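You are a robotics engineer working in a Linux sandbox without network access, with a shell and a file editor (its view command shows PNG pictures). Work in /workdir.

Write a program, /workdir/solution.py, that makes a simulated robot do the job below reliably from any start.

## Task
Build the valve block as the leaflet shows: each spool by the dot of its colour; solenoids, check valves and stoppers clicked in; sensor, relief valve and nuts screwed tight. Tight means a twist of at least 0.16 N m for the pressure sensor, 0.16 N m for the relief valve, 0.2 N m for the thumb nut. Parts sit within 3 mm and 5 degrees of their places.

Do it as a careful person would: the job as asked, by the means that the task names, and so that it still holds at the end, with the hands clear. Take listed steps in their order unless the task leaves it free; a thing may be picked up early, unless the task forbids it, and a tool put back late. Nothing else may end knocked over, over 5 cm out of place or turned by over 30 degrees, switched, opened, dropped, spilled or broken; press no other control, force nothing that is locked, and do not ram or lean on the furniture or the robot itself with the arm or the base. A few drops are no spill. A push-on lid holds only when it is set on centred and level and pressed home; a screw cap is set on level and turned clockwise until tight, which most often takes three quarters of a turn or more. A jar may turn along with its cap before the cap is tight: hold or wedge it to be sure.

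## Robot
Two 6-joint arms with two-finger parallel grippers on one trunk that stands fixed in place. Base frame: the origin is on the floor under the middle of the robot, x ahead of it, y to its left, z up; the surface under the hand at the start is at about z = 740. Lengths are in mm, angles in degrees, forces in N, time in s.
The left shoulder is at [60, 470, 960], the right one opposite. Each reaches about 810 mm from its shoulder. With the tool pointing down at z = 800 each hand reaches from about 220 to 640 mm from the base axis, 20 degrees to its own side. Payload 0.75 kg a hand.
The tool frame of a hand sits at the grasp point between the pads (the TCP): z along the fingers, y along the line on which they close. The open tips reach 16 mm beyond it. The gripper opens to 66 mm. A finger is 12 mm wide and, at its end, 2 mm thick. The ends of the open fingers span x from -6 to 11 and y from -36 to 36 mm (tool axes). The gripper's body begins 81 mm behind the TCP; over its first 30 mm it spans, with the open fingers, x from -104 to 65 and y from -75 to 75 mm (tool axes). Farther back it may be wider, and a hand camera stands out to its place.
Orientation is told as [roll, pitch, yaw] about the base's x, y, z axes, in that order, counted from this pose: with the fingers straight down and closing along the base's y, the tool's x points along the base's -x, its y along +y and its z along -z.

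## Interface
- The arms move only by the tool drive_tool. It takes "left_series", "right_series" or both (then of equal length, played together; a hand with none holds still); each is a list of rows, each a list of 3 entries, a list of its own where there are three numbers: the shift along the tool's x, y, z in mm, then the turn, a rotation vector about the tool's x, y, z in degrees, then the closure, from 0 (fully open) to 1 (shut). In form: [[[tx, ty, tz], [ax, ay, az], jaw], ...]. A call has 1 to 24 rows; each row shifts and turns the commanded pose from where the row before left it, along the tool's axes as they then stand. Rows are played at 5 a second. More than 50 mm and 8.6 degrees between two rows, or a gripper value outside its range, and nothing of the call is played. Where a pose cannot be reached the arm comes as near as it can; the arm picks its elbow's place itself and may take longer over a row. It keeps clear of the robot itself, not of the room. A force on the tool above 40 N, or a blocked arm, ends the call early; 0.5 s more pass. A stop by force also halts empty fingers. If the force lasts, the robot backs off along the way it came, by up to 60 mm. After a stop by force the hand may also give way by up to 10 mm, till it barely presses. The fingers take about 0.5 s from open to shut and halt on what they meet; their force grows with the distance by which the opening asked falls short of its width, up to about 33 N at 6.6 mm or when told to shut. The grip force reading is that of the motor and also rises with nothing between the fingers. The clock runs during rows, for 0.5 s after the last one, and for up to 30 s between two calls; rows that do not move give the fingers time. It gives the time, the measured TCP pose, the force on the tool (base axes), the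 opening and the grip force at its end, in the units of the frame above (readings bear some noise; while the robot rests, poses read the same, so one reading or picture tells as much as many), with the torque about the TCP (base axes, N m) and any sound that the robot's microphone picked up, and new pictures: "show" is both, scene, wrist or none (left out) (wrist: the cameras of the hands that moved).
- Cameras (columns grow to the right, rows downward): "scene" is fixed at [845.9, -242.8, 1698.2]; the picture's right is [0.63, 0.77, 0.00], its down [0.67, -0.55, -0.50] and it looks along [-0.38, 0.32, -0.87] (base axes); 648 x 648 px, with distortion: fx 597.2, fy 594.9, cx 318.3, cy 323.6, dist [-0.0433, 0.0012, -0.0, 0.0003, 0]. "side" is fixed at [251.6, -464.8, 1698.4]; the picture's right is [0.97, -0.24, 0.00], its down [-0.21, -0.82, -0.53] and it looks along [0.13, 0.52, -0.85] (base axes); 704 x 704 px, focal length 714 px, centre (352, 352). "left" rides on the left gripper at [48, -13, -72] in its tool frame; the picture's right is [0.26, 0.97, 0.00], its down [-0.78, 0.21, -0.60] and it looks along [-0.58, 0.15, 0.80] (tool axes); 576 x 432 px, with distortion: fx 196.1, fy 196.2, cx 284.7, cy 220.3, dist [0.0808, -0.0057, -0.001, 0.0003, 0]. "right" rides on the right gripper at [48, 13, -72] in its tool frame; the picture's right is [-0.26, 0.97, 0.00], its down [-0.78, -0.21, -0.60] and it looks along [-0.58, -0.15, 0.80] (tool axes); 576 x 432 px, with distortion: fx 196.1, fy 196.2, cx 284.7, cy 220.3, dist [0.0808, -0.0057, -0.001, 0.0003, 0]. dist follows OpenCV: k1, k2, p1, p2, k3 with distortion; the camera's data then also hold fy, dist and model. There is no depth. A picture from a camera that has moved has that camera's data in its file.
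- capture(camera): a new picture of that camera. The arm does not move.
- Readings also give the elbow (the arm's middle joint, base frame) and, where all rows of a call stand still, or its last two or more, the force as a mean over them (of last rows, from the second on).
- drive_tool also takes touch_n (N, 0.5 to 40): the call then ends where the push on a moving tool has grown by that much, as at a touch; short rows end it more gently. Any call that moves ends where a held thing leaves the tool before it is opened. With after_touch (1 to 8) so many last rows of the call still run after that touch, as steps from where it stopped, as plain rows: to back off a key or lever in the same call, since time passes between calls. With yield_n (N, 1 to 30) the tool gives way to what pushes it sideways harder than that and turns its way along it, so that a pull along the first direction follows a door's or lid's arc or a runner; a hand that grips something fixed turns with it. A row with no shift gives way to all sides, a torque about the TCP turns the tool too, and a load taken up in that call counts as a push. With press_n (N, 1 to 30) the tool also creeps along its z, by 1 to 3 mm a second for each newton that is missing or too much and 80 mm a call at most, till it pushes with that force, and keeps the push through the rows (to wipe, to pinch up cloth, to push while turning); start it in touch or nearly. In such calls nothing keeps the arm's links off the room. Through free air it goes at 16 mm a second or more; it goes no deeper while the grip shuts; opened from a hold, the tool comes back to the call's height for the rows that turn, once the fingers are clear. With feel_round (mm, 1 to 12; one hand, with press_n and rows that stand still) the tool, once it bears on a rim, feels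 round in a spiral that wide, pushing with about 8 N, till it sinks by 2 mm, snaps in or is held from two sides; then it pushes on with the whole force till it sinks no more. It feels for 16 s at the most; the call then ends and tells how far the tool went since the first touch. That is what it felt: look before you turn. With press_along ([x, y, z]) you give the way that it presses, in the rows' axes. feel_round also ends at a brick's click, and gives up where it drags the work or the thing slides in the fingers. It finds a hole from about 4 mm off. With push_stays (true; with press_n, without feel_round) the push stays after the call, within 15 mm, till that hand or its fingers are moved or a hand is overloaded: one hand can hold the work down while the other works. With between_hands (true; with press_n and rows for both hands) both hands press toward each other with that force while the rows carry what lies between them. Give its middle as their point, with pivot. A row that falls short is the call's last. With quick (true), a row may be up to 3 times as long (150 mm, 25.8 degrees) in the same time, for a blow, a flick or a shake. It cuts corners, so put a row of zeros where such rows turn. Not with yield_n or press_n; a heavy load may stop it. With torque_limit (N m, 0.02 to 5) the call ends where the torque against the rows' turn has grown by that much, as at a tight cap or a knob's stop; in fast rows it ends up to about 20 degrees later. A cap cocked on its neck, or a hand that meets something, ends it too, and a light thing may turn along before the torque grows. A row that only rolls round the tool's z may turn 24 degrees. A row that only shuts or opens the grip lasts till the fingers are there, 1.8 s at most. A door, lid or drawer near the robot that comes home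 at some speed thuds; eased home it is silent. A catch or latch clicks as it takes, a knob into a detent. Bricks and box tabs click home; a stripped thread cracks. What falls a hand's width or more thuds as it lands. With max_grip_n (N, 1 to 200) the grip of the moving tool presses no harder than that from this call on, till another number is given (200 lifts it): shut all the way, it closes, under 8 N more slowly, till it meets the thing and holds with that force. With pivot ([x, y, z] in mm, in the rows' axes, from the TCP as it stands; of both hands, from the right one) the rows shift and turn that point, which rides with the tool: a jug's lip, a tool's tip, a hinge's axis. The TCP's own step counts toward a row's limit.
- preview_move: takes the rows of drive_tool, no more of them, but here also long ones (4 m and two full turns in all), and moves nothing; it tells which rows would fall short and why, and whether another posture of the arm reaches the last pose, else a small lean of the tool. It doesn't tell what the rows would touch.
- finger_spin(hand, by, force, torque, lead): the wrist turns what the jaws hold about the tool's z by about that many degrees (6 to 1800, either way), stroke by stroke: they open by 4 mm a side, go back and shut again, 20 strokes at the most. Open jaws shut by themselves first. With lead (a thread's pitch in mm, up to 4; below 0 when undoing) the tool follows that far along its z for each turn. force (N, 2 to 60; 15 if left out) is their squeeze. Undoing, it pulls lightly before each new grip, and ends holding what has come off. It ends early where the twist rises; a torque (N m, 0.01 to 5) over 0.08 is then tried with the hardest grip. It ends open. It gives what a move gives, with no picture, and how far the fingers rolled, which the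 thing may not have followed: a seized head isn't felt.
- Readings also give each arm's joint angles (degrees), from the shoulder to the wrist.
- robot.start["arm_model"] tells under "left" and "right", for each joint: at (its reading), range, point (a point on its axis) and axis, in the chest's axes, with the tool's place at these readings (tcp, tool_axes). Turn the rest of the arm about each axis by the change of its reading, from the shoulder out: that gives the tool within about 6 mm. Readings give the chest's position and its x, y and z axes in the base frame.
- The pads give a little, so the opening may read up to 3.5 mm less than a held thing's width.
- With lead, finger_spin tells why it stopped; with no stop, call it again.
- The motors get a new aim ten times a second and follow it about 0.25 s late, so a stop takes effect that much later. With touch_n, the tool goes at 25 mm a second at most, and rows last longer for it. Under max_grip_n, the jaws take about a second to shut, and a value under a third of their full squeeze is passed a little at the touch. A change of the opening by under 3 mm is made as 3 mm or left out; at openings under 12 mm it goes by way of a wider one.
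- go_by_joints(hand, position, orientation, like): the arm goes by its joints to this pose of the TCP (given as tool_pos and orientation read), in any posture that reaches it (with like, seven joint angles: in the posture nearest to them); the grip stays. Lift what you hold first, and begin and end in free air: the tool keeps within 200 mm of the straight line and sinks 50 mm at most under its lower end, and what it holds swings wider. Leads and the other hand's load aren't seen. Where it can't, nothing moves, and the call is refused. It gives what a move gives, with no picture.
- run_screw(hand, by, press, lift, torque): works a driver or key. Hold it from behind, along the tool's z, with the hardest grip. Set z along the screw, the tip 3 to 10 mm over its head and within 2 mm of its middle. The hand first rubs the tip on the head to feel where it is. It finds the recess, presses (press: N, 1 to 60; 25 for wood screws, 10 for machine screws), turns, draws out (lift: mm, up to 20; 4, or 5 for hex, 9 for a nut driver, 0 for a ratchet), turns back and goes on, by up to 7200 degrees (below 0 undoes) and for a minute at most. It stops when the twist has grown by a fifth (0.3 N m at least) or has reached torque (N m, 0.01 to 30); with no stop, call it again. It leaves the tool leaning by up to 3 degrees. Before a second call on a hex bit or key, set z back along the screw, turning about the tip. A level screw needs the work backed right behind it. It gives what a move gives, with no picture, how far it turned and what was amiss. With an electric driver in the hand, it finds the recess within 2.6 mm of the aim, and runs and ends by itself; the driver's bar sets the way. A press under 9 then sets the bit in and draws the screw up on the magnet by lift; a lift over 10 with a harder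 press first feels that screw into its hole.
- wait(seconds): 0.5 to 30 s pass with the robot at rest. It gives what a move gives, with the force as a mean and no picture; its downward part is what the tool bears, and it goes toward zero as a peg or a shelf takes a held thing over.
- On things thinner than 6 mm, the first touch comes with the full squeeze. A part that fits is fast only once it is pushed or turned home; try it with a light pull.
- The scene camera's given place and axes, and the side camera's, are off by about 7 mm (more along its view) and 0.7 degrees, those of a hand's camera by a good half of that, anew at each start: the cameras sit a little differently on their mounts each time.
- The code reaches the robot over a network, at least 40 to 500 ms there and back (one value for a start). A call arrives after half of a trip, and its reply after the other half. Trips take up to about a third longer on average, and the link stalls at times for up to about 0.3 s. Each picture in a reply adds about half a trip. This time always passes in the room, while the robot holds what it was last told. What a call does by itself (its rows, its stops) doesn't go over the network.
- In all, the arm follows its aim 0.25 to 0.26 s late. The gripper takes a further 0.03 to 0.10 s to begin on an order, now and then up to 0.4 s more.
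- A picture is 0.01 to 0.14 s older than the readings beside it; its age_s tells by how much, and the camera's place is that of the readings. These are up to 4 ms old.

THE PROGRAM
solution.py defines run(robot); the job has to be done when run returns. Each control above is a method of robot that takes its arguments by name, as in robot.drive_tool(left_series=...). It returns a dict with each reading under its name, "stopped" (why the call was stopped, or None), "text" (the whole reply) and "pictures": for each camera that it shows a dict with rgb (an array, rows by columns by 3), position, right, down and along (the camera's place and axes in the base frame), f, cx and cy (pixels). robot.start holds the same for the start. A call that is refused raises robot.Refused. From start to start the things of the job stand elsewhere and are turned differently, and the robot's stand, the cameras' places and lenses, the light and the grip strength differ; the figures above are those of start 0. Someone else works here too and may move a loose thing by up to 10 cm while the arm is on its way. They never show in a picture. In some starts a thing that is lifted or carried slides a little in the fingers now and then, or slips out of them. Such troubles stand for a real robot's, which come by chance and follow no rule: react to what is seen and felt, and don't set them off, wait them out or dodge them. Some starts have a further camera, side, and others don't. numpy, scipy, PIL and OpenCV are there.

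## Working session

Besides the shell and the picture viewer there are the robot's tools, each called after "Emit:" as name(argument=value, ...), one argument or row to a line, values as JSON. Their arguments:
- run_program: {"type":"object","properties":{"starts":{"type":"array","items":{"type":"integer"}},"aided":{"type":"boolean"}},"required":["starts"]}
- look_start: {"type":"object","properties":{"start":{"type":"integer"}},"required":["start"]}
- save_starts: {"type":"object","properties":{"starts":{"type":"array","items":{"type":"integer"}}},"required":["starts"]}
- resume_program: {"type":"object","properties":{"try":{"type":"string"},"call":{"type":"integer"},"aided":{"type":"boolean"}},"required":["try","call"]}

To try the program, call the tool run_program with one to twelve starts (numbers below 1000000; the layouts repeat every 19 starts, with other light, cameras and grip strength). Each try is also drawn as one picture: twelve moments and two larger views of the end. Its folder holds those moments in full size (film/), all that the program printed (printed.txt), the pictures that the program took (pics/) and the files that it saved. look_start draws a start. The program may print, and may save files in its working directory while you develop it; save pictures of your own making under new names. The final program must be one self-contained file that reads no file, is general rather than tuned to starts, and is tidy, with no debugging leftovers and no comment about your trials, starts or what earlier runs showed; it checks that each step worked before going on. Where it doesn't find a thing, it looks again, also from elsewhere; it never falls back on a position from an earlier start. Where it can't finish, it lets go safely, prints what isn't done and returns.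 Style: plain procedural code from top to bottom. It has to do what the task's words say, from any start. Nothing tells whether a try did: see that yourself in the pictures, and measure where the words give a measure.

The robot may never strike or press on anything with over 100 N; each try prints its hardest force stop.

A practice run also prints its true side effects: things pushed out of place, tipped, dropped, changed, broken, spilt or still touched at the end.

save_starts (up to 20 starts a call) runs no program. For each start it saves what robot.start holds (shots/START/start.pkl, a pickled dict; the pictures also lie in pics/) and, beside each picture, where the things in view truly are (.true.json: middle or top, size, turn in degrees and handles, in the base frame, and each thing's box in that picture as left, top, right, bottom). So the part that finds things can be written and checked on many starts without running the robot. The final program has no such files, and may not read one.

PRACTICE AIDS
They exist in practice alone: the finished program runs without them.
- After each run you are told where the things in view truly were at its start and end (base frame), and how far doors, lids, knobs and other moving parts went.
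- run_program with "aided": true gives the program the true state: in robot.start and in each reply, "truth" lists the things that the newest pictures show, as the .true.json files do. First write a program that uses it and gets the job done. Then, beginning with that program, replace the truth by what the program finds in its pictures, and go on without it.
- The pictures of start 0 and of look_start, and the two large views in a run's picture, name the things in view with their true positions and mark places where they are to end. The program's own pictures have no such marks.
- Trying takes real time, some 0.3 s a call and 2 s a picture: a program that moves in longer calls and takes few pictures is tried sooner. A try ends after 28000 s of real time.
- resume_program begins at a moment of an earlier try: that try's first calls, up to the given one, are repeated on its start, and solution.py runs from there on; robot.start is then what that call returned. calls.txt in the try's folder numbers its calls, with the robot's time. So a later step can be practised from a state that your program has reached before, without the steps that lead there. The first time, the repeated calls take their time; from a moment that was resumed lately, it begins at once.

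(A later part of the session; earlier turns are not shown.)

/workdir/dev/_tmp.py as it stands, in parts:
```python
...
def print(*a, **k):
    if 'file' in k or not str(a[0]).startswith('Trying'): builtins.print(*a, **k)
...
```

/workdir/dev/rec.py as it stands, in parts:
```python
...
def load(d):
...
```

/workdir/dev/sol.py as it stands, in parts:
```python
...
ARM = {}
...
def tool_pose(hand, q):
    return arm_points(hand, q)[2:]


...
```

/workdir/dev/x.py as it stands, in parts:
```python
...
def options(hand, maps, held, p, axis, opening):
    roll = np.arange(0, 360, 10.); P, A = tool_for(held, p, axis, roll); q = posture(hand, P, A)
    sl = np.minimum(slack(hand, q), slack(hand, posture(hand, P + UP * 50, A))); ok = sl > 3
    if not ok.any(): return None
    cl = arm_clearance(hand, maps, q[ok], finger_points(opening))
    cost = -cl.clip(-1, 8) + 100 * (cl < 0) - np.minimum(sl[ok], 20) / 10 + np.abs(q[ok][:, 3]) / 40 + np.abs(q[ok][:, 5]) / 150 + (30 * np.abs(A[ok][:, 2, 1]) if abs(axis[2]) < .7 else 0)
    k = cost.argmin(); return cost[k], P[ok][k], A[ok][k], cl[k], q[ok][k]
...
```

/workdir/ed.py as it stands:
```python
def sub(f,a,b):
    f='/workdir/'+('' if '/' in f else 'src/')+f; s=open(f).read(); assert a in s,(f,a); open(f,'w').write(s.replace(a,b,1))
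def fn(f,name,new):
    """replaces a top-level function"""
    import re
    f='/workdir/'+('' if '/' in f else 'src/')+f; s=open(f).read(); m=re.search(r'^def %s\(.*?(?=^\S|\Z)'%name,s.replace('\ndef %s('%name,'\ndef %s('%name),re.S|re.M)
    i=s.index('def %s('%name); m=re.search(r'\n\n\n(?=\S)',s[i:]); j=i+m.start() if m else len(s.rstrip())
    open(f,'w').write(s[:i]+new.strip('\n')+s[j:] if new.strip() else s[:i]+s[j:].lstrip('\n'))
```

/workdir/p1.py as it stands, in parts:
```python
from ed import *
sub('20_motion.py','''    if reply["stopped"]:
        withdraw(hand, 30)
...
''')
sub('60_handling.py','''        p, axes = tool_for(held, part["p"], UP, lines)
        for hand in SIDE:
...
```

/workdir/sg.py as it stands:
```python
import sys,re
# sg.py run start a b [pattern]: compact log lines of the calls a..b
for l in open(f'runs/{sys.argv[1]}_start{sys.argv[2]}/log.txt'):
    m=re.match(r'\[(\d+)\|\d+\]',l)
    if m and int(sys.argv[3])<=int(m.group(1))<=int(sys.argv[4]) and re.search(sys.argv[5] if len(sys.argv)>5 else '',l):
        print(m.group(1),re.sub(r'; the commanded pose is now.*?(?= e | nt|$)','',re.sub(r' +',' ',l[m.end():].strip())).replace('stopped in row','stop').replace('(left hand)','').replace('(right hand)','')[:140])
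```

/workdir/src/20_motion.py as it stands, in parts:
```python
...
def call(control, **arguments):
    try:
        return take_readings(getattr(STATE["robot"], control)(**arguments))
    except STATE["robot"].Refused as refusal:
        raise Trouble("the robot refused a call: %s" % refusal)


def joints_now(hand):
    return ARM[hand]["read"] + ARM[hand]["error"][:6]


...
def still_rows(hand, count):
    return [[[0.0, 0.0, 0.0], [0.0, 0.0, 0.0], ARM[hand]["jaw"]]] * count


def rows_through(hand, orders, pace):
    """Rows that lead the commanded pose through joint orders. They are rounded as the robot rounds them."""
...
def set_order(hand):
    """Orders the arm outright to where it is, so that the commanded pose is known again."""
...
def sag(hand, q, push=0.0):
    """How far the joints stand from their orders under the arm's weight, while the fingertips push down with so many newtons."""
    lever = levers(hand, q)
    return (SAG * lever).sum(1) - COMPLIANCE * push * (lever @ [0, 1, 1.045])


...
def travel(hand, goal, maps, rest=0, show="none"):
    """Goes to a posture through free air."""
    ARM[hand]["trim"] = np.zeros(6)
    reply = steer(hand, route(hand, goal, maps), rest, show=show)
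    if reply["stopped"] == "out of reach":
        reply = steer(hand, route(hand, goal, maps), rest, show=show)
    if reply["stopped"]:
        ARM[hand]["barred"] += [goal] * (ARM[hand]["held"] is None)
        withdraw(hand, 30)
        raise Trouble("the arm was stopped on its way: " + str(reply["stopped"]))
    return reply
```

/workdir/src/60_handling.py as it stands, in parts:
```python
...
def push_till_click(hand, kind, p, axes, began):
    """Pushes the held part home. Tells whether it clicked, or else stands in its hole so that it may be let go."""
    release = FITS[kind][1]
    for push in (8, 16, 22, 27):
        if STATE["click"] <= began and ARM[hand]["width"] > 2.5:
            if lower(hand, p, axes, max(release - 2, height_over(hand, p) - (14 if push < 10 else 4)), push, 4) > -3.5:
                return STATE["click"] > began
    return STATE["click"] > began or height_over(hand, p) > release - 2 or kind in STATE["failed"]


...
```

```bash
cd /workdir && grep -n "TROUBLE" runs/025_start30/log.txt | head -8 | cut -c1-200; cat dev/trace.py | head -120
```

```text
176:[102|399]   TROUBLE the arm was stopped on its way: stopped in row 8 (left hand): the held thing left the tool; the commanded pose is now the measured one
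307:[171|564]   TROUBLE the arm was stopped on its way: stopped in row 4 (left hand): the held thing left the tool; the commanded pose is now the measured one
426:[243|709]    TROUBLE the solenoid is not in its seat
498:[278|812]   TROUBLE the arm was stopped on its way: stopped in row 9 (left hand): the held thing left the tool; the commanded pose is now the measured one
553:[302|893]   TROUBLE the solenoid can't be got at
565:[304|905]   TROUBLE the solenoid can't be got at
577:[306|915]   TROUBLE the solenoid can't be got at
630:[328|986]   TROUBLE the solenoid can't be got at
# dev only: logs the handling steps
import os, resource
NAMES = {'shift solenoid': 'solenoid', 'oil strainer': 'strainer', 'port stopper': 'stopper', 'thumb nut': 'nut', 'pressure sensor': 'sensor', 'retaining strap': 'strap'}
def tru(r):
    B = STATE['fixture'].get('block')
    if B is None or not r.get('truth'): return
    B0 = np.array([round((B[0] - 45) / 50) * 50 + 45, round(B[1] / 50) * 50, 797.])
    STATE['truth'] = [(NAMES.get(t['name'], t['name']), on_fixture('block', np.array(t['centre']) - B0), t['tilt'], t['yaw']) for t in r['truth']]
    return True
def vs_truth(kind, p):
    c = [t for t in STATE.get('truth', []) if t[0] == kind and np.linalg.norm(t[1] - p) < 40]
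    if not c: return 'nt'
    t = min(c, key=lambda t: np.linalg.norm(t[1] - p)); return 'e %s t%d y%d' % (f1(t[1] - p), t[2], t[3])
def f1(a): return ','.join('%.1f' % x for x in a)
def f0(a): return ','.join('%.0f' % x for x in a)
DEPTH = [0]
def short(a):
    if isinstance(a, dict):
        if 'hand' in a and 'grasp' in a:
            g = grasp(a['part']['kind'], a['grasp']); return '<%s %s %s b%.0f%s%s cost %.0f/%.0f -> %s %s>' % (a['hand'], g['kind'], f0(a['part']['p']), np.degrees(np.arctan2(g['axis'][0], -g['axis'][2])), 'E' if g['axis'][1] else '' if g['usual'] else '*', a['slip'] if a['slip'].any() else '', 0, a['cost'], 'push' if 'shift' in a else 'seat' if a['to seat'] else 'table', f0(a['shift'] if 'shift' in a else a['end']['p']))
        if 'kind' in a: return '<%s %s t%.0f y%.0f%s%s>' % (a['kind'], f0(a['p']), angle_between(a['axis'], UP), np.degrees(np.arctan2(a['axis'][1], a['axis'][0])), ' sh%.2f' % a['share'] if 'share' in a else '', ' sn%.2f' % a['seen'] if 'seen' in a else '')
        if 'cost' in a: return 'NO MOVE'
        return ''
    if isinstance(a, np.ndarray): return f1(a) if a.size < 7 else ''
    if isinstance(a, (float, np.floating)): return '%.1f' % a
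    if isinstance(a, (list, tuple)): return '[%s]' % ' '.join(map(short, a)) if len(a) < 3 and a and short(a[0]) else '[%d]' % len(a)
    return str(a)
def slim(parts): return [{n: p[n] for n in ('kind', 'p', 'axis', 'share', 'sure', 'done') if n in p} for p in parts]
def traced(name):
    f = globals()[name]
    def g(*a, **k):
        log(' ' * DEPTH[0] + name, *[s for s in map(short, a) if s]); DEPTH[0] += 1; STATE['robot'].note = dict(STATE['robot'].note, **{name: 1}); t = time.process_time()
        try: r = f(*a, **k)
        except Trouble as e:
            if not getattr(e, 'logged', 0): log(' ' * DEPTH[0] + 'TROUBLE', e); e.logged = 1
            raise
        finally: DEPTH[0] -= 1; CPU[name] = CPU.get(name, 0) + time.process_time() - t
        if short(r) and r is not None: log(' ' * DEPTH[0] + ' =', name, short(r), vs_truth(r['kind'], r['p']) if isinstance(r, dict) and 'kind' in r else '')
        if name in ('survey', 'search'):
            for p in STATE['loose']: log('   loose', short(p))
        if name == 'survey': pickle.dump((ARM, {k: v for k, v in STATE.items() if k != 'robot' and not isinstance(k, tuple) and k not in ('colour table', 'looks')}), open('cal.pkl', 'wb')); log('rss', resource.getrusage(0).ru_maxrss // 1024, STATE['dots'], STATE['fixture'], STATE['leaflet'])
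        return r
    globals()[name] = g
CPU = {}
_call = call
def call(control, **k):
    hand = k.get('hand') or ('left' if 'left_series' in k else 'right' if 'right_series' in k else None)
    if hand and k.get('show', 'none') != 'none': STATE['robot'].note = dict(STATE['robot'].note, held=ARM[hand]['held'] and {n: v for n, v in ARM[hand]['held'].items() if n != 'origin'}, loose=slim(STATE['loose']), fitted=slim(STATE['fitted']))
    r = _call(control, **k); fresh = tru(r)
    if hand:
        a = ARM[hand]; P, A = pose_now(hand); p, x = tool_pose(hand, a['aim']); B = STATE['fixture'].get('block', np.zeros(4)); h = a['held']
        log(' ' * DEPTH[0] + '.', hand[0], len(k.get(hand + '_series', [])), f1(P - B[:3]), 'm', f1(P - p), 'F', f0(a['force']), 'T%.2f' % a['torque'][2], 'w%.1f' % a['width'], str(r['stopped'])[:90] if r['stopped'] else '', 'SHORT' if 'short by' in r['text'] else '', r.get('heard') or '', 'PIC' if r.get('pictures') else '',
            vs_truth(h['kind'], P + A @ h['p']) if fresh and h else vs_truth(STATE['fitted'][-1]['kind'], STATE['fitted'][-1]['p']) if fresh and STATE['fitted'] and np.linalg.norm(STATE['fitted'][-1]['p'] - P) < 90 else '')
    return r
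_rated = rated
def rated(part, views):
    r = _rated(part, views)
    if 'seat' in part: log(' ' * DEPTH[0] + 'SEATED', short(r))
    return r
_measure = measure
def measure(part, views, others):
    r = _measure(part, views, others)
    if 'dots' in STATE and STATE['robot'].n > STATE.setdefault('n survey', STATE['robot'].n): log(' ' * DEPTH[0] + 'measure', short(r), len(views), vs_truth(r['kind'], r['p']))
    return r
for _n in [n for n in 'survey fetch_early take_back do_step best_move look_before take_up put_down put_in feel_for_hole find_hole lead_in set_aside screw_tight turning_grasp search inspect review make_room push_aside check_hold press_home final_check'.split() if n in globals()]: traced(_n)
_finish = finish
def finish(*a):
    _finish(*a); log('END rss', resource.getrusage(0).ru_maxrss // 1024, {k: round(v) for k, v in CPU.items()})
real_run = run_src
import builtins
def print(*a, **k):
    if 'file' in k or not str(a[0]).startswith('Trying'): builtins.print(*a, **k)
_screw = screw_tight
def screw_tight(part):
    try: _screw(part)
    finally: log('  TURNED', part['kind'], part['turned'], part['done'])
```

```bash
cd /workdir && python3 sg.py 025 30 215 244 | cut -c1-150; cat dev/devbase.py | head -60; cat dev/e0.py
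```

```text
215 . l 3 22.6,27.1,31.1 m 0.3,-0.9,4.1 F -3,2,40 T0.16 w26.9 e -0.3,1.9,-0.9 t2 y90
215 = lead_in True
216 . l 2 32.4,16.9,73.6 m 9.8,-10.2,42.4 F -1,1,-3 T-0.01 w26.9 e 0.5,2.2,-0.7 t4 y90
217 . l 2 33.6,16.0,76.6 m 11.0,-11.1,45.4 F -0,-1,-1 T0.05 w35.7 nt
218 . l 8 37.9,9.6,178.3 m 7.4,-6.4,56.8 F -1,0,-2 T-0.04 w35.7 PIC
218 press_home <solenoid 467,117,820 t0 y0>
219 . l 18 35.2,14.2,174.0 m 10.3,-4.9,58.0 F -4,3,-2 T0.02 w0.0
220 . l 6 38.4,12.1,143.3 m 13.4,-7.0,59.3 F 0,-1,2 T-0.03 w0.0
221 . l 7 34.4,9.7,132.8 m 9.4,-9.3,48.8 F 0,-1,1 T-0.01 w0.0
222 . l 7 34.0,10.1,121.6 m 9.0,-8.9,37.6 F 1,0,0 T-0.01 w0.0
223 . l 8 32.7,11.3,128.5 m 7.7,-7.7,30.9 F -0,-1,0 T0.03 w0.0
224 . l 4 27.8,15.6,133.5 m 2.9,-3.5,9.9 F -1,0,1 T0.01 w0.0
225 . l 3 25.8,17.4,135.8 m 0.8,-1.7,6.8 F -2,2,-0 T-0.01 w0.0
226 . l 3 23.6,19.3,124.8 m -1.3,0.2,-6.2 F -1,1,0 T-0.02 w0.0
227 . l 3 21.6,21.2,92.7 m -3.3,2.2,-27.1 F 0,-1,1 T0.01 w0.0 nt
228 . l 2 30.2,13.1,139.2 m 8.6,-8.1,46.4 F 1,-1,-0 T0.03 w0.0
229 . l 7 34.3,12.2,241.0 m 3.9,-1.3,56.8 F -5,3,-2 T-0.05 w0.0
229 press_home <solenoid 467,117,820 t0 y0>
230 . l 2 31.0,14.5,176.2 m 8.0,-6.6,59.8 F 3,-2,1 T0.04 w0.0
231 . l 6 34.7,12.8,141.5 m 11.8,-8.2,57.1 F 2,-1,0 T0.05 w0.0
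232 . l 7 31.1,14.4,129.8 m 8.2,-6.6,45.4 F -0,-1,2 T0.01 w0.0
233 . l 7 29.2,14.9,120.2 m 6.3,-6.2,35.8 F -0,1,0 T0.02 w0.0
234 . l 8 26.7,17.2,125.0 m 3.7,-3.9,28.8 F 0,-1,2 T-0.01 w0.0
235 . l 4 21.0,21.6,126.7 m -1.9,0.6,6.7 F 1,0,1 T-0.02 w0.0
236 . l 3 19.8,23.5,113.5 m -3.1,2.5,-8.2 F -0,-2,0 T-0.02 w0.0
237 . l 3 14.8,26.9,89.2 m -8.0,5.9,-19.3 F 1,-2,1 T0.02 w0.0 nt
238 . l 3 9.5,31.8,54.7 m -13.4,10.7,-29.5 F 0,-1,1 T0.02 w0.0 nt
239 . l 2 20.2,23.0,99.2 m 10.7,-8.8,44.5 F -0,0,-2 T0.07 w0.0 nt
240 . l 7 27.1,21.1,202.2 m 6.9,-1.9,58.0 F 1,-1,-1 T-0.04 w0.0
240 take_back <solenoid 467,117,820 t0 y0>
240 inspect <solenoid 467,117,820 t0 y0 sh0.60>
241 . l 7 3.2,8.0,151.5 m 8.5,-8.5,54.0 F 2,-2,-1 T-0.01 w66.0 PIC
242 . l 15 -1.3,-12.8,145.7 m 11.4,-8.2,56.2 F -2,5,-0 T-0.03 w66.0 PIC
243 . l 15 51.8,44.7,152.3 m 14.9,-4.8,56.2 F -4,3,-0 T-0.03 w66.0 PIC
243 review [3] <solenoid 467,117,820 t0 y0 sh0.60>
243 measure <solenoid 452,122,816 t0 y0 sh-1.00 sn0.51> 2 nt
243 TROUBLE the solenoid is not in its seat
243 search solenoid
244 . l 12 -9.9,-43.5,165.7 m 8.8,-5.7,57.6 F 2,-2,0 T-0.01 w66.0 PIC
import sys, time, pickle, traceback
sys.path.insert(0, '/workdir/dev')
from rec import Rec
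np.set_printoptions(precision=2, suppress=True, linewidth=170)
LOG = open('log.txt', 'w', buffering=1)
def log(*a): print('[%d|%.0f]' % (STATE['robot'].n, STATE.get('time', 0)), *a, file=LOG)
def watchdog(wall=4500):
    import threading, os, faulthandler
    def watch():
        t0, n, cpu = time.time(), -1, 0
        while True:
            time.sleep(2)
            m = getattr(STATE.get('robot'), 'n', 0)
            if m != n: n, cpu = m, time.process_time()
            if time.process_time() - cpu > 100 or time.time() - t0 > wall:
                print('WATCHDOG', file=LOG); faulthandler.dump_traceback(LOG); os._exit(1)
    threading.Thread(target=watch, daemon=True).start()
run_src = globals().get('run')
def run(robot):
    watchdog()
    try:
        if 'experiment' in globals(): begin(Rec(robot)); experiment()
        else: real_run(Rec(robot))
    except Exception: traceback.print_exc(); traceback.print_exc(file=LOG)
    print('cpu %.0f' % time.process_time(), file=LOG)
```

```bash
cd /workdir && cat dev/rec.py | head -40; ls runs/025_start30 | head; python3 - <<'E'
import pickle,glob
f=glob.glob('runs/025_start30/*.pkl'); print(f)
E
```

```text
"""Development recorder: keeps each call and reply (pictures as png) in the try's folder."""
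import pickle, os, time, cv2, numpy as np
class Rec:
    def __init__(s,robot):
        s.r=robot; s.Refused=robot.Refused; s.start=robot.start; s.n=0; s.note={}
        os.makedirs('my',exist_ok=True); s.f=open('log.pkl','wb'); s.put('start',{},robot.start,0)
    def put(s,name,kw,rep,dt):
        d=dict(rep); pics={}
        for c,p in (rep.get('pictures') or {}).items():
            fn=f'my/{s.n:04d}_{c}.png'; cv2.imwrite(fn,np.ascontiguousarray(p['rgb'][:,:,::-1]),[cv2.IMWRITE_PNG_COMPRESSION,1])
            pics[c]={k:v for k,v in p.items() if k!='rgb'}; pics[c]['file']=fn
        d['pictures']=pics
        pickle.dump(dict(n=s.n,name=name,kw=kw,rep=d,dt=dt,note=s.note),s.f); s.f.flush(); s.note={}
    def __getattr__(s,name):
        def call(**kw):
            t=time.time(); rep=getattr(s.r,name)(**kw); s.n+=1; s.put(name,kw,rep,time.time()-t); return rep
        return call
def load(d):
    out=[]
    with open(d+'/log.pkl','rb') as f:
        while True:
            try: out.append(pickle.load(f))
            except EOFError: break
    for e in out:
        for p in e['rep']['pictures'].values(): p['file']=d+'/'+p['file']
    return out
def rgb(p): return cv2.imread(p['file'])[:,:,::-1].copy()
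cal.pkl
calls.txt
film
film.png
log.pkl
log.txt
my
pics
printed.txt
solution.py
['runs/025_start30/cal.pkl', 'runs/025_start30/log.pkl']
```

```bash
cd /workdir && python3 - <<'E'
import sys; sys.path.insert(0,'dev')
from rec import load
L=load('runs/025_start30')
for e in L[212:217]:
    print(e['n'],e['name'],[ (k,v) for k,v in e['kw'].items()]); print(e['rep']['text'][:700].replace('\n',' | ')); print()
E
```

```text
212 drive_tool [('left_series', [[[2.7, -1.5, -0.8], [0.24, 0.36, 0.28], 1.0], [[-5.9, 1.8, 3.1], [-0.3, -0.4, -0.33], 1.0], [[-5.9, 1.9, 3.1], [-0.29, -0.4, -0.33], 1.0]]), ('show', 'none')]
time: 651.8 | left_tool_pos: [461.6, 123.3, 824.7] | left_orientation: [1.3, 52.0, 89.6] | left_wrist_force: [-4.8, 3.4, 19.2] | left_wrist_torque: [1.28, -0.26, 0.39] | left_width: 26.9 | left_grip_force: 30.2 | left_joint angles: [24.9, 38.8, 0.0, 95.5, 72.7, 49.6, 61.1] | left_elbow: [271.9, 371.2, 1157.0] | right_tool_pos: [306.6, -561.5, 1021.8] | right_orientation: [-2.0, -1.7, -1.2] | right_wrist_force: [0.5, 0.3, -0.1] | right_wrist_torque: [-0.01, -0.02, 0.0] | right_width: 66.0 | right_grip_force: 0.0 | right_joint angles: [-19.3, -19.1, 0.0, 117.1, -1.4, 79.8, -17.9] | right_elbow: [20.0, -456.1, 1263.0] | left joints allow a turn about the tool's z of: [230.0, -110.0] | chest position: [-0.3, 0.1, 960.1] | chest axes

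213 drive_tool [('left_series', [[[16.2, -2.9, -10.7], [0.64, 0.63, 0.86], 1.0], [[-18.6, 5.8, 11.1], [-1.15, -0.9, -1.17], 1.0], [[-10.6, 2.9, 4.9], [-0.35, -0.93, -0.65], 1.0]]), ('show', 'none')]
time: 653.0 | left_tool_pos: [461.7, 123.4, 824.6] | left_orientation: [1.4, 51.9, 89.6] | left_wrist_force: [-6.2, 2.6, 25.7] | left_wrist_torque: [1.87, -0.4, 0.65] | left_width: 26.9 | left_grip_force: 29.8 | left_joint angles: [24.9, 38.8, 0.0, 95.4, 72.4, 49.7, 61.4] | left_elbow: [272.9, 370.8, 1156.9] | right_tool_pos: [306.6, -561.5, 1021.8] | right_orientation: [-2.0, -1.7, -1.2] | right_wrist_force: [0.4, 0.5, 0.2] | right_wrist_torque: [0.01, -0.01, -0.03] | right_width: 66.0 | right_grip_force: 0.1 | right_joint angles: [-19.3, -19.1, 0.0, 117.1, -1.4, 79.8, -17.9] | right_elbow: [20.0, -456.1, 1263.0] | left joints allow a turn about the tool's z of: [230.0, -110.0] | chest position: [-0.3, 0.0, 960.1] | chest axes:

214 drive_tool [('left_series', [[[25.5, -6.5, -15.2], [1.29, 1.53, 1.57], 1.0], [[-21.9, 7.3, 12.5], [-1.38, -1.2, -1.41], 1.0], [[-13.9, 4.3, 6.4], [-0.57, -1.23, -0.88], 1.0]]), ('show', 'none')]
time: 654.2 | left_tool_pos: [461.8, 123.6, 824.5] | left_orientation: [1.3, 51.8, 89.5] | left_wrist_force: [-5.2, 1.0, 31.4] | left_wrist_torque: [2.16, -0.2, 0.41] | left_width: 26.9 | left_grip_force: 29.7 | left_joint angles: [24.9, 38.8, 0.0, 95.3, 72.2, 49.7, 61.4] | left_elbow: [272.9, 370.8, 1156.9] | right_tool_pos: [306.6, -561.5, 1021.8] | right_orientation: [-2.0, -1.7, -1.2] | right_wrist_force: [0.6, 0.0, 0.0] | right_wrist_torque: [-0.02, 0.02, -0.02] | right_width: 66.0 | right_grip_force: 0.1 | right_joint angles: [-19.3, -19.1, 0.0, 117.1, -1.4, 79.8, -17.9] | right_elbow: [20.0, -456.1, 1263.0] | left joints allow a turn about the tool's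 z of: [230.0, -110.0] | chest position: [-0.4, -0.1, 960.1] | chest axes

215 drive_tool [('left_series', [[[32.7, -9.1, -19.0], [1.78, 2.19, 2.08], 1.0], [[-24.8, 8.6, 13.8], [-1.57, -1.46, -1.6], 1.0], [[-16.6, 5.5, 7.7], [-0.77, -1.47, -1.07], 1.0]]), ('show', 'none')]
time: 655.4 | left_tool_pos: [461.9, 123.7, 824.3] | left_orientation: [1.3, 51.7, 89.2] | left_wrist_force: [-3.2, 2.3, 39.9] | left_wrist_torque: [2.67, -0.21, 0.16] | left_width: 26.9 | left_grip_force: 30.4 | left_joint angles: [24.9, 38.8, 0.0, 95.2, 72.0, 49.8, 61.5] | left_elbow: [273.1, 370.8, 1155.9] | right_tool_pos: [306.6, -561.5, 1021.8] | right_orientation: [-2.0, -1.7, -1.2] | right_wrist_force: [-0.6, -0.9, 1.1] | right_wrist_torque: [0.0, -0.03, 0.03] | right_width: 66.0 | right_grip_force: 0.1 | right_joint angles: [-19.3, -19.1, 0.0, 117.1, -1.4, 79.8, -17.9] | right_elbow: [20.0, -456.1, 1263.0] | left joints allow a turn about the tool's z of: [230.0, -110.0] | chest position: [-0.7, -0.2, 960.2] | chest axe

216 drive_tool [('left_series', [[[26.8, -9.6, -13.4], [1.62, 2.18, 1.99], 1.0], [[27.1, -9.2, -13.1], [1.56, 2.17, 2.03], 1.0]]), ('show', 'none')]
time: 656.9 | left_tool_pos: [471.6, 113.5, 866.4] | left_orientation: [-4.6, 54.9, 84.3] | left_wrist_force: [-0.9, 0.9, -2.9] | left_wrist_torque: [0.07, -0.02, -0.01] | left_width: 26.9 | left_grip_force: 30.0 | left_joint angles: [25.1, 35.4, 0.0, 93.7, 73.1, 50.9, 61.6] | left_elbow: [261.1, 376.1, 1169.8] | right_tool_pos: [306.6, -561.5, 1021.8] | right_orientation: [-2.0, -1.7, -1.2] | right_wrist_force: [0.4, -1.1, -0.3] | right_wrist_torque: [-0.02, -0.02, -0.03] | right_width: 66.0 | right_grip_force: 0.1 | right_joint angles: [-19.3, -19.1, 0.0, 117.1, -1.4, 79.8, -17.9] | right_elbow: [20.0, -456.1, 1263.0] | left joints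 allow a turn about the tool's z of: [230.0, -110.0] | chest position: [-0.1, 0.1, 959.9] | chest
```

```bash
cd /workdir && python3 - <<'E'
import sys,glob; sys.path.insert(0,'dev')
from rec import load
import numpy as np
L=load('runs/025_start30')
print(L[215]['rep']['text'][-420:].replace('\n',' | ')); print(L[215]['rep'].keys())
# all calls with force>33 in recent runs
for d in sorted(glob.glob('runs/02[1-5]_start*')):
    L=load(d)
    for e in L:
        for h in ('left','right'):
            f=e['rep'].get(h+'_wrist_force')
            if f is not None and h+'_series' in e['kw'] and np.linalg.norm(f)>33: print(d,e['n'],h,np.round(np.linalg.norm(f),1),e['rep']['stopped'],e['rep'].get('heard'))
E
```

```text
tion: [-2.0, -1.7, -1.2] | right_wrist_force: [-0.6, -0.9, 1.1] | right_wrist_torque: [0.0, -0.03, 0.03] | right_width: 66.0 | right_grip_force: 0.1 | right_joint angles: [-19.3, -19.1, 0.0, 117.1, -1.4, 79.8, -17.9] | right_elbow: [20.0, -456.1, 1263.0] | left joints allow a turn about the tool's z of: [230.0, -110.0] | chest position: [-0.7, -0.2, 960.2] | chest axes: [[1.0, 0.0, 0.0007], [0.0, 1.0, 0.0002], [-0.0007, -0.0002, 1.0]]
dict_keys(['stopped', 'text', 'time', 'left_tool_pos', 'left_orientation', 'left_wrist_force', 'left_wrist_torque', 'left_width', 'left_grip_force', 'left_joint angles', 'left_elbow', 'right_tool_pos', 'right_orientation', 'right_wrist_force', 'right_wrist_torque', 'right_width', 'right_grip_force', 'right_joint angles', 'right_elbow', "left joints allow a turn about the tool's z of", 'chest position', 'chest axes', 'truth', 'pictures'])
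runs/021_start0 536 left 34.5 None None
runs/021_start0 563 left 33.8 None None
runs/021_start0 564 left 36.2 None None
runs/021_start0 644 left 36.8 None None
runs/021_start0 698 right 33.5 None None
runs/021_start0 699 right 37.5 None None
runs/021_start0 808 left 36.4 None None
runs/021_start12 165 left 36.2 None None
runs/021_start12 497 right 33.7 None None
runs/021_start12 498 right 37.5 None None
runs/021_start12 528 left 36.3 None None
runs/021_start12 529 left 39.4 None None
runs/021_start12 573 left 36.9 None None
runs/021_start12 604 left 37.4 None None
runs/021_start12 668 left 38.9 None None
runs/021_start12 698 left 37.7 None None
runs/021_start13 548 right 34.5 None None
runs/021_start13 549 right 38.9 None None
runs/021_start13 578 right 33.7 None None
runs/021_start13 579 right 37.2 None None
runs/021_start13 635 right 34.0 None None
runs/021_start13 636 right 38.5 None None
runs/021_start13 663 right 33.5 None None
runs/021_start13 664 right 38.5 None None
runs/021_start13 689 right 36.2 None None
runs/021_start13 715 right 34.6 None None
runs/021_start13 716 right 39.7 None None
runs/021_start13 752 right 36.6 None None
runs/021_start13 753 right 38.1 None None
runs/021_start13 780 right 36.7 None None
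runs/021_start13 829 right 33.2 None None
runs/021_start16 522 right 36.7 None None
runs/021_start16 551 right 34.2 None None
runs/021_start16 598 right 37.0 None None
runs/021_start16 599 right 37.6 None None
runs/021_start16 600 right 38.5 None None
runs/021_start2 580 right 35.8 None None
runs/021_start6 553 left 33.0 None None
runs/021_start6 556 left 34.8 None None
runs/022_start1 596 left 33.5 None None
runs/022_start1 607 left 38.9 None None
runs/022_start1 636 left 33.1 None None
runs/022_start10 254 right 35.2 None None
runs/022_start11 218 left 36.9 None None
runs/022_start17 205 right 33.2 None None
runs/022_start17 206 right 37.4 None None
runs/022_start3 235 left 33.1 None None
runs/022_start4 482 right 39.1 None None
runs/022_start4 529 right 36.4 None None
runs/022_start5 530 left 35.6 None None
runs/022_start7 303 left 35.7 None None
runs/022_start9 620 left 37.3 None None
runs/022_start9 645 left 37.7 None None
runs/023_start0 603 left 33.4 None None
runs/023_start11 690 right 37.4 None None
runs/023_start11 699 left 36.1 None None
runs/023_start18 534 right 34.4 None None
runs/023_start18 620 right 35.3 None None
runs/023_start3 558 left 34.7 None None
runs/023_start3 601 left 33.8 None None
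runs/025_start19 618 right 39.7 None None
runs/025_start22 145 left 38.3 None None
runs/025_start22 581 left 37.4 None None
runs/025_start29 290 right 33.5 None None
runs/025_start29 555 right 38.2 None None
runs/025_start29 556 right 37.2 None None
runs/025_start30 215 left 40.1 None None
runs/025_start33 513 right 35.1 None None
runs/025_start33 514 right 37.9 None None
runs/025_start36 616 right 36.3 None None
runs/025_start37 551 right 33.2 None None
```

```bash
cd /workdir && python3 - <<'E'
from ed import *
fn('20_motion.py','play','''
def off_course(hand):
    """Whether the robot may have changed its commanded pose by itself, as it does at its force limit."""
    arm, force = ARM[hand], np.linalg.norm(ARM[hand]["force"])
    ordered, read = tool_pose(hand, np.array([arm["order"] + sag(hand, joints_now(hand)), arm["read"]]))[0]
    return force > 37 or np.linalg.norm(ordered - read) > 25 + 2.5 * force


def play(hand, orders, rest=0, show="none", pause=0, **options):
    """Drives through joint orders, with some rows at rest before and after them. Ends at the first stop."""
    rows = still_rows(hand, pause) + rows_through(hand, orders, 3 if options.get("quick") else 1) + still_rows(hand, rest)
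    for first in range(0, len(rows), 24):
        last = first + 24 >= len(rows)
        reply = call("drive_tool", **{hand + "_series": rows[first:first + 24]}, show=show if last else "none", **options)
        if reply["stopped"] or "short by" in reply["text"] or last and off_course(hand):
            set_order(hand)
            return {**reply, "stopped": reply["stopped"] or "off course"}
    return reply
''')
sub('20_motion.py','if reply["stopped"] == "out of reach":','if reply["stopped"] == "off course":')
sub('60_handling.py','for push in (8, 16, 22, 27):','for push in (8, 16, 21, 25):')
E
grep -n "out of reach" src/*.py; python3 sg.py 025 22 572 606 | cut -c1-130 | awk 'NR<=45'
```

```text
src/10_geometry.py:74:    """Joint angles that give a tool pose, NaN where it lies more than a little out of reach."""
src/20_motion.py:147:        raise Trouble("the way leads out of reach")
572 . l 6 -184.6,-180.9,5.8 m 0.4,-0.1,-0.5 F 1,-3,-2 T-0.01 w15.6 e -0.2,0.6,-0.7 t90 y-92
572 put_in left <check valve 473,101,794 t0 y0> -0.9,-0.5,0.0
573 . l 23 -31.7,-44.9,54.8 m 0.9,0.6,0.2 F 0,-0,0 T0.02 w15.6 PIC e 0.1,0.4,-0.3 t1 y108
573 lead_in left check valve 468.0,110.0,825.6
573 find_hole left check valve 468.0,110.0,825.6
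574 . l 6 -32.9,-44.4,32.8 m -0.4,1.1,-0.8 F -2,2,1 T-0.04 w15.6 e 0.4,-0.2,-0.2 t1 y108
575 . l 7 -33.6,-46.8,33.5 m -1.1,-1.3,-0.1 F -1,1,1 T0.02 w15.6 e 0.1,0.4,0.1 t1 y107
576 . l 7 -33.0,-45.9,33.7 m -0.4,-0.4,0.1 F -2,1,0 T-0.01 w15.6 e 0.5,0.3,-0.1 t1 y108
577 . l 4 -32.5,-45.9,23.7 m -0.0,-0.4,1.1 F -6,5,4 T0.01 w15.6 e -0.0,0.3,-0.1 t1 y108
577 = find_hole 468.0,110.0,825.6
578 . l 4 -31.4,-46.6,15.6 m 1.1,-1.1,5.9 F -14,12,22 T-0.10 w15.6 e -1.2,1.2,0.9 t3 y108
579 . l 3 -31.8,-46.4,15.7 m 1.0,-1.0,4.4 F 0,-1,21 T0.05 w15.6 e -0.8,1.0,-0.2 t3 y108
580 . l 3 -32.2,-45.6,11.1 m 0.6,-0.2,-0.3 F -3,2,25 T0.14 w15.6 e -0.4,0.1,0.4 t0 y108
581 . l 3 -32.2,-45.7,10.8 m 0.3,-0.2,2.2 F -6,6,36 T0.18 w15.6 e -0.4,0.3,0.7 t0 y108
581 = lead_in True
582 . l 2 -32.2,-45.9,11.0 m -0.1,-0.2,0.2 F -6,5,6 T0.12 w15.6 e -0.3,0.5,0.5 t0 y108
583 . l 2 -32.2,-46.1,11.7 m -0.0,-0.4,0.8 F -0,-1,-1 T0.01 w24.4 e -0.4,0.7,-0.1 t0 y108
584 . l 7 -32.1,-46.4,56.5 m 0.1,-0.2,-0.2 F 0,-0,-1 T0.01 w24.4 PIC e 0.0,0.0,1.0 t0 y108
584 press_home <check valve 473,101,794 t0 y0>
585 . l 24 -37.4,-69.7,82.9 m -11.0,-13.4,9.6 F -3,3,-1 T0.05 w0.0 e 0.0,0.0,1.0 t0 y108
586 . l 2 -26.7,-55.9,73.0 m -0.4,0.4,-0.3 F -4,3,0 T0.05 w0.0 e 0.0,0.0,1.0 t0 y108
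587 . l 6 -26.0,-56.3,50.4 m 0.3,0.0,0.1 F 1,-0,0 T0.05 w0.0 e 0.0,0.0,1.0 t0 y108
588 . l 6 -28.5,-54.6,28.0 m -2.3,1.6,0.7 F -4,3,13 T0.00 w0.0 snap e 0.0,0.0,-1.0 t1 y108
589 . l 1 -28.8,-54.4,27.7 m -0.3,0.2,-0.3 F 0,-0,3 T0.04 w0.0 e 0.0,0.0,-1.0 t0 y108
590 . l 6 -29.2,-54.3,71.0 m -0.3,0.2,-1.8 F -1,-1,-2 T-0.05 w0.0 e 0.0,0.0,-1.0 t0 y108
590 = do_step True
590 do_step [<stopper 472,173,798 t0 y0> <stopper 473,137,798 t0 y0>]
590 best_move [<stopper 585,39,751 t0 y0 sh0.55> <stopper 399,476,751 t0 y0 sh0.64>] [<stopper 472,173,798 t0 y0> <stopper 473,137
590 = best_move <left stopper 399,476,751 b0 cost 0/0 -> seat 473,137,798>
590 look_before <left stopper 399,476,751 b0 cost 0/0 -> seat 473,137,798>
591 . l 0 -28.5,-54.9,72.1 m 0.3,-0.4,-0.6 F 0,-0,1 T0.02 w0.0 e 0.0,0.0,-1.0 t0 y108
592 . l 24 -89.4,393.8,-14.8 m -0.5,1.0,0.2 F 0,1,1 T0.00 w66.0 PIC
593 . l 15 -98.3,321.4,18.4 m 0.1,0.7,0.4 F 2,-0,-1 T0.02 w66.0 PIC
593 review [2] <stopper 399,476,751 t0 y0 sh0.64>
593 measure <stopper 399,476,751 t0 y0 sh0.64 sn0.98> 2 e -0.4,0.2,-0.2 t0 y79
593 = look_before True
593 take_up <left stopper 399,476,751 b0 cost 0/0 -> seat 473,137,798>
594 . l 6 -98.7,320.8,-10.3 m -0.5,0.0,-0.5 F -0,0,1 T-0.06 w34.0
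595 . l 5 -98.7,320.3,-27.0 m -0.5,-0.5,-0.2 F 0,-1,1 T0.02 w34.0
596 . l 3 -98.8,319.9,-27.2 m -0.6,-0.9,-0.4 F 1,0,1 T0.00 w13.6
597 . l 6 -99.1,319.3,17.1 m -0.3,-0.5,-0.7 F 0,1,-1 T-0.02 w13.6 e 0.1,-0.2,-0.4 t0 y79
597 put_in left <stopper 473,137,798 t0 y0> 0.1,1.0,0.0
598 . l 13 -25.5,-18.8,56.2 m -0.6,-0.0,0.4 F -3,2,0 T0.00 w13.6 PIC e 0.7,0.1,-0.4 t0 y72
598 lead_in left stopper 475.7,136.9,826.7
598 find_hole left stopper 475.7,136.9,826.7
```

```bash
cd /workdir && python3 sg.py 025 28 28 56 | cut -c1-130 | awk 'NR<=45'; echo; python3 sg.py 025 34 455 478 | cut -c1-130 | awk 'NR<=45'
```

```text
28 . l 9 145.2,378.5,107.2 m -0.6,0.1,-0.9 F -4,0,0 T0.02 w66.0 PIC
29 . l 9 105.4,102.4,110.1 m -0.5,-4.0,2.0 F -6,2,-1 T-0.02 w66.0 PIC
30 . l 13 -18.3,448.3,109.5 m 0.0,2.2,1.4 F 3,-1,-0 T0.06 w66.0 PIC
30 loose <strap 368,50,760 t90 y90 sh0.75>
30 loose <solenoid 326,438,754 t90 y-129 sh0.56>
30 loose <solenoid 448,210,758 t79 y-80 sh0.61>
30 loose <solenoid 614,256,754 t90 y88 sh0.58>
30 loose <solenoid 741,422,754 t90 y33 sh0.51>
30 loose <blue spool 451,342,764 t0 y0 sh0.56>
30 loose <blue spool 390,435,764 t0 y0 sh0.50>
30 loose <relief valve 649,-102,754 t90 y74 sh0.58>
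30 loose <stopper 421,-206,750 t90 y-87 sh0.48>
30 loose <red spool 380,209,764 t0 y0 sh0.58>
30 loose <stopper 366,-92,751 t0 y0 sh0.53>
30 loose <check valve 506,-227,759 t0 y0 sh0.58>
30 loose <nut 531,-182,770 t0 y0 sh0.58>
30 loose <check valve 465,-194,749 t90 y55 sh0.55>
30 loose <strainer 322,-359,764 t0 y0 sh0.48>
30 loose <nut 370,-181,754 t0 y0 sh0.61>
30 loose <sensor 649,-217,753 t90 y-179 sh0.65>
30 loose <red spool 508,237,768 t0 y0 sh0.40>
30 rss 256 {66.0: 'red spool', 22.0: 'blue spool', -22.0: 'red spool', -66.0: 'blue spool'} {'block': array([493.28, 49.72, 796.87
30 fetch_early [10]
30 do_step [<red spool 515,116,784 t0 y0> <red spool 515,28,784 t0 y0>]
30 best_move [<red spool 380,209,764 t0 y0 sh0.58> <red spool 508,237,768 t0 y0 sh0.40>] [<red spool 515,116,784 t0 y0> <red spool
30 = best_move <left red spool 380,209,764 b0 cost 0/1 -> seat 515,116,784>
30 look_before <left red spool 380,209,764 b0 cost 0/1 -> seat 515,116,784>
31 . l 0 -20.0,449.3,110.5 m -1.6,3.1,2.4 F -1,0,-0 T0.04 w66.0
32 . l 24 -67.3,214.6,-1.5 m -0.9,-0.3,0.0 F -4,1,1 T-0.02 w66.0 PIC
33 . l 16 -111.3,155.9,39.0 m -0.3,-0.9,-0.4 F 2,-1,-1 T0.05 w66.0 PIC
33 review [2] <red spool 380,209,764 t0 y0 sh0.58>
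33 measure <red spool 379,208,764 t0 y0 sh0.50 sn0.63> 2 e -0.1,0.2,0.0 t0 y73
33 measure <solenoid 449,210,760 t74 y-81 sh0.57 sn1.07> 1 e -1.1,-0.2,-2.6 t81 y-165
33 = look_before True
33 take_up <left red spool 379,208,764 b0 cost 0/1 -> seat 515,116,784>
34 . l 6 -111.1,155.3,11.0 m 0.0,-0.4,0.0 F 1,0,1 T-0.05 w32.0
35 . l 5 -111.0,155.1,-5.8 m 0.1,-0.7,0.2 F -0,0,1 T-0.01 w32.0
36 . l 3 -112.5,156.5,-6.9 m -1.4,0.7,-0.9 F -1,0,3 T0.04 w10.5
37 . l 6 -112.8,157.1,35.8 m -0.3,0.7,-2.3 F -0,0,-2 T0.03 w10.5 e 1.3,-0.8,1.4 t0 y72
37 put_in left <red spool 515,116,784 t0 y0> 1.0,-0.0,-0.0
38 . l 10 20.2,60.0,75.3 m -1.8,-2.0,-1.8 F -5,4,-1 T0.01 w10.5 PIC e -0.1,-2.0,0.8 t0 y21
38 lead_in left red spool 515.3,111.7,848.1
38 find_hole left red spool 515.3,111.7,848.1
39 . l 6 20.9,60.3,47.0 m -1.1,-1.7,-0.2 F 0,0,1 T0.01 w10.5 e 0.1,-1.2,0.2 t0 y20
40 . l 7 21.9,63.5,46.9 m -0.2,1.5,-0.3 F -0,0,0 T0.05 w10.5 e 0.2,-1.7,0.2 t0 y20

455 . r 0 -28.6,-90.1,33.6 m -0.1,-0.6,-1.2 F -1,-1,1 T-0.12 w25.4 nt
456 . r 2 -28.6,-90.1,33.6 m 0.1,-0.0,0.0 F -0,0,0 T-0.01 w34.3 nt
457 . r 7 -28.9,-91.4,77.4 m -0.3,-1.3,-1.2 F 0,0,-2 T0.00 w34.3 PIC nt
457 SEATED <relief valve 426,-90,806 t0 y0 sh0.62 sn0.88>
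457 TURNED relief valve 1087.5 True
457 = do_step True
457 do_step [<check valve 426,54,794 t0 y0> <check valve 426,-54,794 t0 y0>]
457 best_move [<check valve 615,-38,748 t90 y52 sh0.47> <check valve 466,-279,760 t0 y0 sh0.35>] [<check valve 426,54,794 t0 y0> <
457 = best_move <right check valve 466,-279,760 b15 cost 0/2 -> seat 426,-54,794>
457 look_before <right check valve 466,-279,760 b15 cost 0/2 -> seat 426,-54,794>
458 . r 0 -29.3,-91.4,77.8 m -0.7,-1.3,-0.8 F -0,1,-0 T-0.04 w34.3 nt
459 . r 17 60.4,-336.0,-5.0 m 1.2,-1.4,1.0 F -2,-1,1 T0.02 w65.9 PIC
460 . r 12 18.2,-275.3,26.9 m 0.7,1.4,-0.6 F 3,2,-2 T-0.05 w65.9 PIC
460 review [2] <check valve 466,-279,760 t0 y0 sh0.35>
460 measure <check valve 467,-281,758 t12 y117 sh0.61 sn0.80> 2 e -0.8,3.1,1.0 t0 y-90
460 = look_before True
460 take_up <right check valve 467,-281,758 b15 cost 0/2 -> seat 426,-54,794>
461 . r 7 16.8,-271.7,-2.6 m 0.7,0.4,0.8 F 0,1,2 T0.02 w35.9
462 . r 5 18.0,-275.3,-19.3 m 0.6,0.0,0.7 F 2,2,2 T0.00 w35.9
463 . r 3 15.4,-271.9,-21.2 m -2.1,3.4,-1.2 F -1,3,1 T-0.03 w15.6
464 . r 6 11.8,-263.9,21.0 m -0.1,-0.3,-1.9 F 0,-0,-2 T-0.04 w15.6 e 0.5,0.9,3.6 t11 y-88
464 put_in right <check valve 426,-54,794 t0 y0> -0.8,-0.6,0.0
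465 . r 16 -32.0,-49.2,61.1 m -0.1,-0.3,0.2 F -2,-4,1 T-0.05 w15.6 PIC e -0.9,0.3,1.8 t2 y17
465 lead_in right check valve 421.8,-48.7,832.1
465 find_hole right check valve 421.8,-48.7,832.1
466 . r 6 -30.9,-48.6,40.5 m 1.0,0.4,0.6 F 1,-0,1 T0.03 w15.6 e -1.0,0.6,2.4 t2 y17
467 . r 7 -31.9,-49.1,39.5 m 0.0,-0.2,-0.4 F -1,0,0 T0.03 w15.6 e -1.0,0.2,2.4 t2 y17
468 . r 4 -31.6,-49.4,30.4 m 0.4,-0.6,1.5 F -0,0,2 T0.00 w15.6 e -0.4,0.4,2.5 t2 y17
468 = find_hole 421.8,-48.7,832.1
469 . r 4 -31.3,-49.2,19.0 m 0.5,-0.2,2.6 F -1,-0,14 T0.02 w15.6 e -0.8,0.2,1.9 t2 y18
470 . r 3 -32.0,-49.3,14.3 m -0.1,-0.4,-0.7 F 1,4,23 T0.05 w15.6 e -0.1,0.3,4.6 t1 y19
471 . r 3 -31.6,-49.3,14.4 m 0.3,-0.4,-0.6 F 1,1,21 T-0.07 w15.2 e -0.5,0.5,4.5 t1 y19
472 . r 3 -31.5,-49.3,14.6 m 0.4,-0.4,-0.4 F 2,4,30 T-0.08 w15.2 e -0.5,0.4,4.3 t1 y19
472 = lead_in False
473 . r 2 -31.5,-48.9,14.4 m 0.0,0.4,-0.2 F -1,-1,-1 T0.01 w15.2 e -0.5,0.0,4.5 t1 y19
474 . r 6 -30.9,-49.9,59.1 m 0.8,-0.9,-1.8 F -0,-0,-2 T-0.04 w15.6 e -1.0,0.1,5.8 t1 y19
474 TROUBLE the check valve did not go in
474 put_down right <check valve 467,-281,758 t12 y117 sh0.61> -0.4,0.9,0.0
475 . r 17 18.6,-275.5,25.8 m 0.8,-0.5,0.1 F 0,0,0 T0.05 w15.6 PIC e 0.5,1.6,4.9 t12 y-87
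476 . r 4 18.7,-275.0,-11.5 m 0.8,-0.0,0.9 F 1,1,0 T0.01 w15.6 e 0.4,1.1,5.1 t12 y-87
477 . r 4 18.7,-275.0,-12.5 m 0.8,0.1,9.9 F -5,-1,14 T-0.06 w15.6 e 0.4,1.1,6.1 t12 y-87
478 . r 1 18.9,-274.4,-12.3 m 0.2,0.6,0.2 F 1,1,0 T-0.04 w15.2 e 0.1,0.5,5.9 t12 y-87
```

```bash
cd /workdir && grep -n -E "push_aside|make_room|measure <solenoid 6[1-6]|can't be|set_aside|= best_move <[a-z]* solenoid 6|take_up <[a-z]* solenoid 6" runs/025_start26/log.txt | sed -e 's/  */ /g' | cut -c1-170 | head -50; grep "loose <sol" runs/025_start26/log.txt | head -4
```

```text
51:[31|214] set_aside <solenoid 616,-9,754 t90 y-46 sh0.59>
52:[31|214] make_room <solenoid 616,-9,754 t90 y-46 sh0.59>
58:[34|253] measure <solenoid 617,-9,754 t90 y-48 sh0.60 sn1.20> 2 e -0.9,-0.3,0.0 t90 y-48
59:[34|253] set_aside <solenoid 617,-9,754 t90 y-48 sh0.60>
60:[34|253] make_room <solenoid 617,-9,754 t90 y-48 sh0.60>
68:[37|295] push_aside <right relief valve 577,-298,770 b-7 cost 0/18 -> push 0,65,0>
91:[55|340] measure <solenoid 623,43,757 t109 y-45 sh-0.90 sn0.98> 2 e 19.9,-27.6,-3.0 t91 y43
92:[55|340] measure <solenoid 643,14,754 t91 y-47 sh0.49 sn1.11> 2 e -1.0,1.0,-0.4 t91 y43
93:[55|340] set_aside <solenoid 643,14,754 t91 y-47 sh0.49>
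94:[55|340] make_room <solenoid 643,14,754 t91 y-47 sh0.49>
99:[57|356] measure <solenoid 643,14,754 t90 y-48 sh0.62 sn1.17> 2 e -0.4,1.3,-0.2 t91 y43
100:[57|356] set_aside <solenoid 643,14,754 t90 y-48 sh0.62>
101:[57|356] make_room <solenoid 643,14,754 t90 y-48 sh0.62>
110:[61|400] push_aside <right relief valve 413,-599,769 b-15 cost 0/15 -> push 10,23,0>
133:[79|444] measure <solenoid 653,23,754 t91 y-46 sh0.54 sn1.10> 2 e -1.7,1.0,-0.4 t90 y-138
265:[149|590] = best_move <right solenoid 625,-157,755 b-53 cost 0/7 -> seat 521,18,820> 
271:[152|599] measure <solenoid 624,-157,755 t83 y-139 sh0.53 sn1.21> 2 e 0.6,-0.3,-0.9 t90 y-137
274:[152|599] = best_move <right solenoid 624,-157,755 b60 cost 0/7 -> seat 522,-70,820> 
280:[155|608] measure <solenoid 625,-158,754 t85 y-136 sh0.63 sn1.13> 2 e -0.1,0.5,-0.1 t90 y-137
282:[155|608] take_up <right solenoid 625,-158,754 b60 cost 0/7 -> seat 522,-70,820>
339:[193|683] = best_move <left solenoid 628,373,754 b-45 cost 0/12 -> seat 522,-26,820> 
345:[196|695] measure <solenoid 629,372,754 t90 y83 sh0.66 sn1.18> 2 e -1.6,0.6,-0.1 t90 y86
347:[196|695] take_up <left solenoid 629,372,754 b-45 cost 0/12 -> seat 522,-26,820>
370:[212|722] = best_move <left solenoid 653,23,754 b-142* cost 0/38 -> table 345,127,754> 
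376:[215|735] measure <solenoid 653,22,754 t91 y-48 sh0.58 sn1.02> 2 e -1.2,2.0,-0.4 t90 y-138
380:[215|735] make_room <solenoid 653,22,754 t91 y-48 sh0.58>
381:[215|735] TROUBLE the solenoid can't be got at
384:[215|735] make_room <solenoid 653,22,754 t91 y-48 sh0.58>
389:[217|770] measure <solenoid 653,23,754 t90 y-47 sh0.63 sn1.11> 2 e -2.1,1.4,-0.2 t90 y-138
392:[217|770] make_room <solenoid 653,23,754 t90 y-47 sh0.63>
393:[217|770] TROUBLE the solenoid can't be got at
396:[217|770] make_room <solenoid 653,23,754 t90 y-47 sh0.63>
401:[219|800] measure <solenoid 653,23,754 t90 y-48 sh0.64 sn1.19> 2 e -1.2,1.1,-0.1 t90 y-138
403:[219|800] = best_move <left solenoid 653,23,754 b-142*[0 7] cost 0/46 -> table 345,127,754> 
408:[221|809] measure <solenoid 653,22,755 t91 y-48 sh0.59 sn1.02> 2 e -1.7,2.0,-0.6 t90 y-138
412:[221|809] make_room <solenoid 653,22,755 t91 y-48 sh0.59>
413:[221|809] TROUBLE the solenoid can't be got at
416:[221|809] make_room <solenoid 653,22,755 t91 y-48 sh0.59>
421:[223|845] measure <solenoid 653,23,755 t91 y-48 sh0.62 sn1.04> 2 e -1.1,1.6,-0.6 t90 y-138
423:[223|845] = best_move <left solenoid 653,23,755 b-142*[0 7] cost 0/45 -> table 345,127,754> 
429:[226|854] measure <solenoid 653,22,755 t91 y-48 sh0.58 sn1.02> 2 e -1.6,1.7,-0.7 t90 y-138
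433:[226|854] make_room <solenoid 653,22,755 t91 y-48 sh0.58>
434:[226|854] TROUBLE the solenoid can't be got at
437:[226|854] make_room <solenoid 653,22,755 t91 y-48 sh0.58>
442:[228|890] measure <solenoid 653,23,754 t90 y-48 sh0.61 sn1.10> 2 e -1.7,1.5,-0.3 t90 y-138
444:[228|890] = best_move <left solenoid 653,23,754 b-142*[0 7] cost 0/46 -> table 345,127,754> 
449:[230|899] measure <solenoid 653,22,755 t91 y-48 sh0.56 sn1.01> 2 e -1.8,1.8,-0.7 t90 y-138
451:[230|899] take_up <left solenoid 653,22,755 b-142*[0 7] cost 0/46 -> table 345,127,754>
1107:[680|1868] END rss 277 {'survey': 53, 'review': 13, 'inspect': 7, 'make_room': 133, 'set_aside': 51, 'look_before': 27, 'take_up': 8, 'push_aside': 1, 'put_down': 1,
[31|214]    loose <solenoid 338,104,755 t90 y149 sh0.58>
[31|214]    loose <solenoid 625,-157,755 t86 y-138 sh0.54>
[31|214]    loose <solenoid 628,373,754 t90 y84 sh0.57>
[31|214]    loose <solenoid 616,-9,754 t90 y-46 sh0.59>
```

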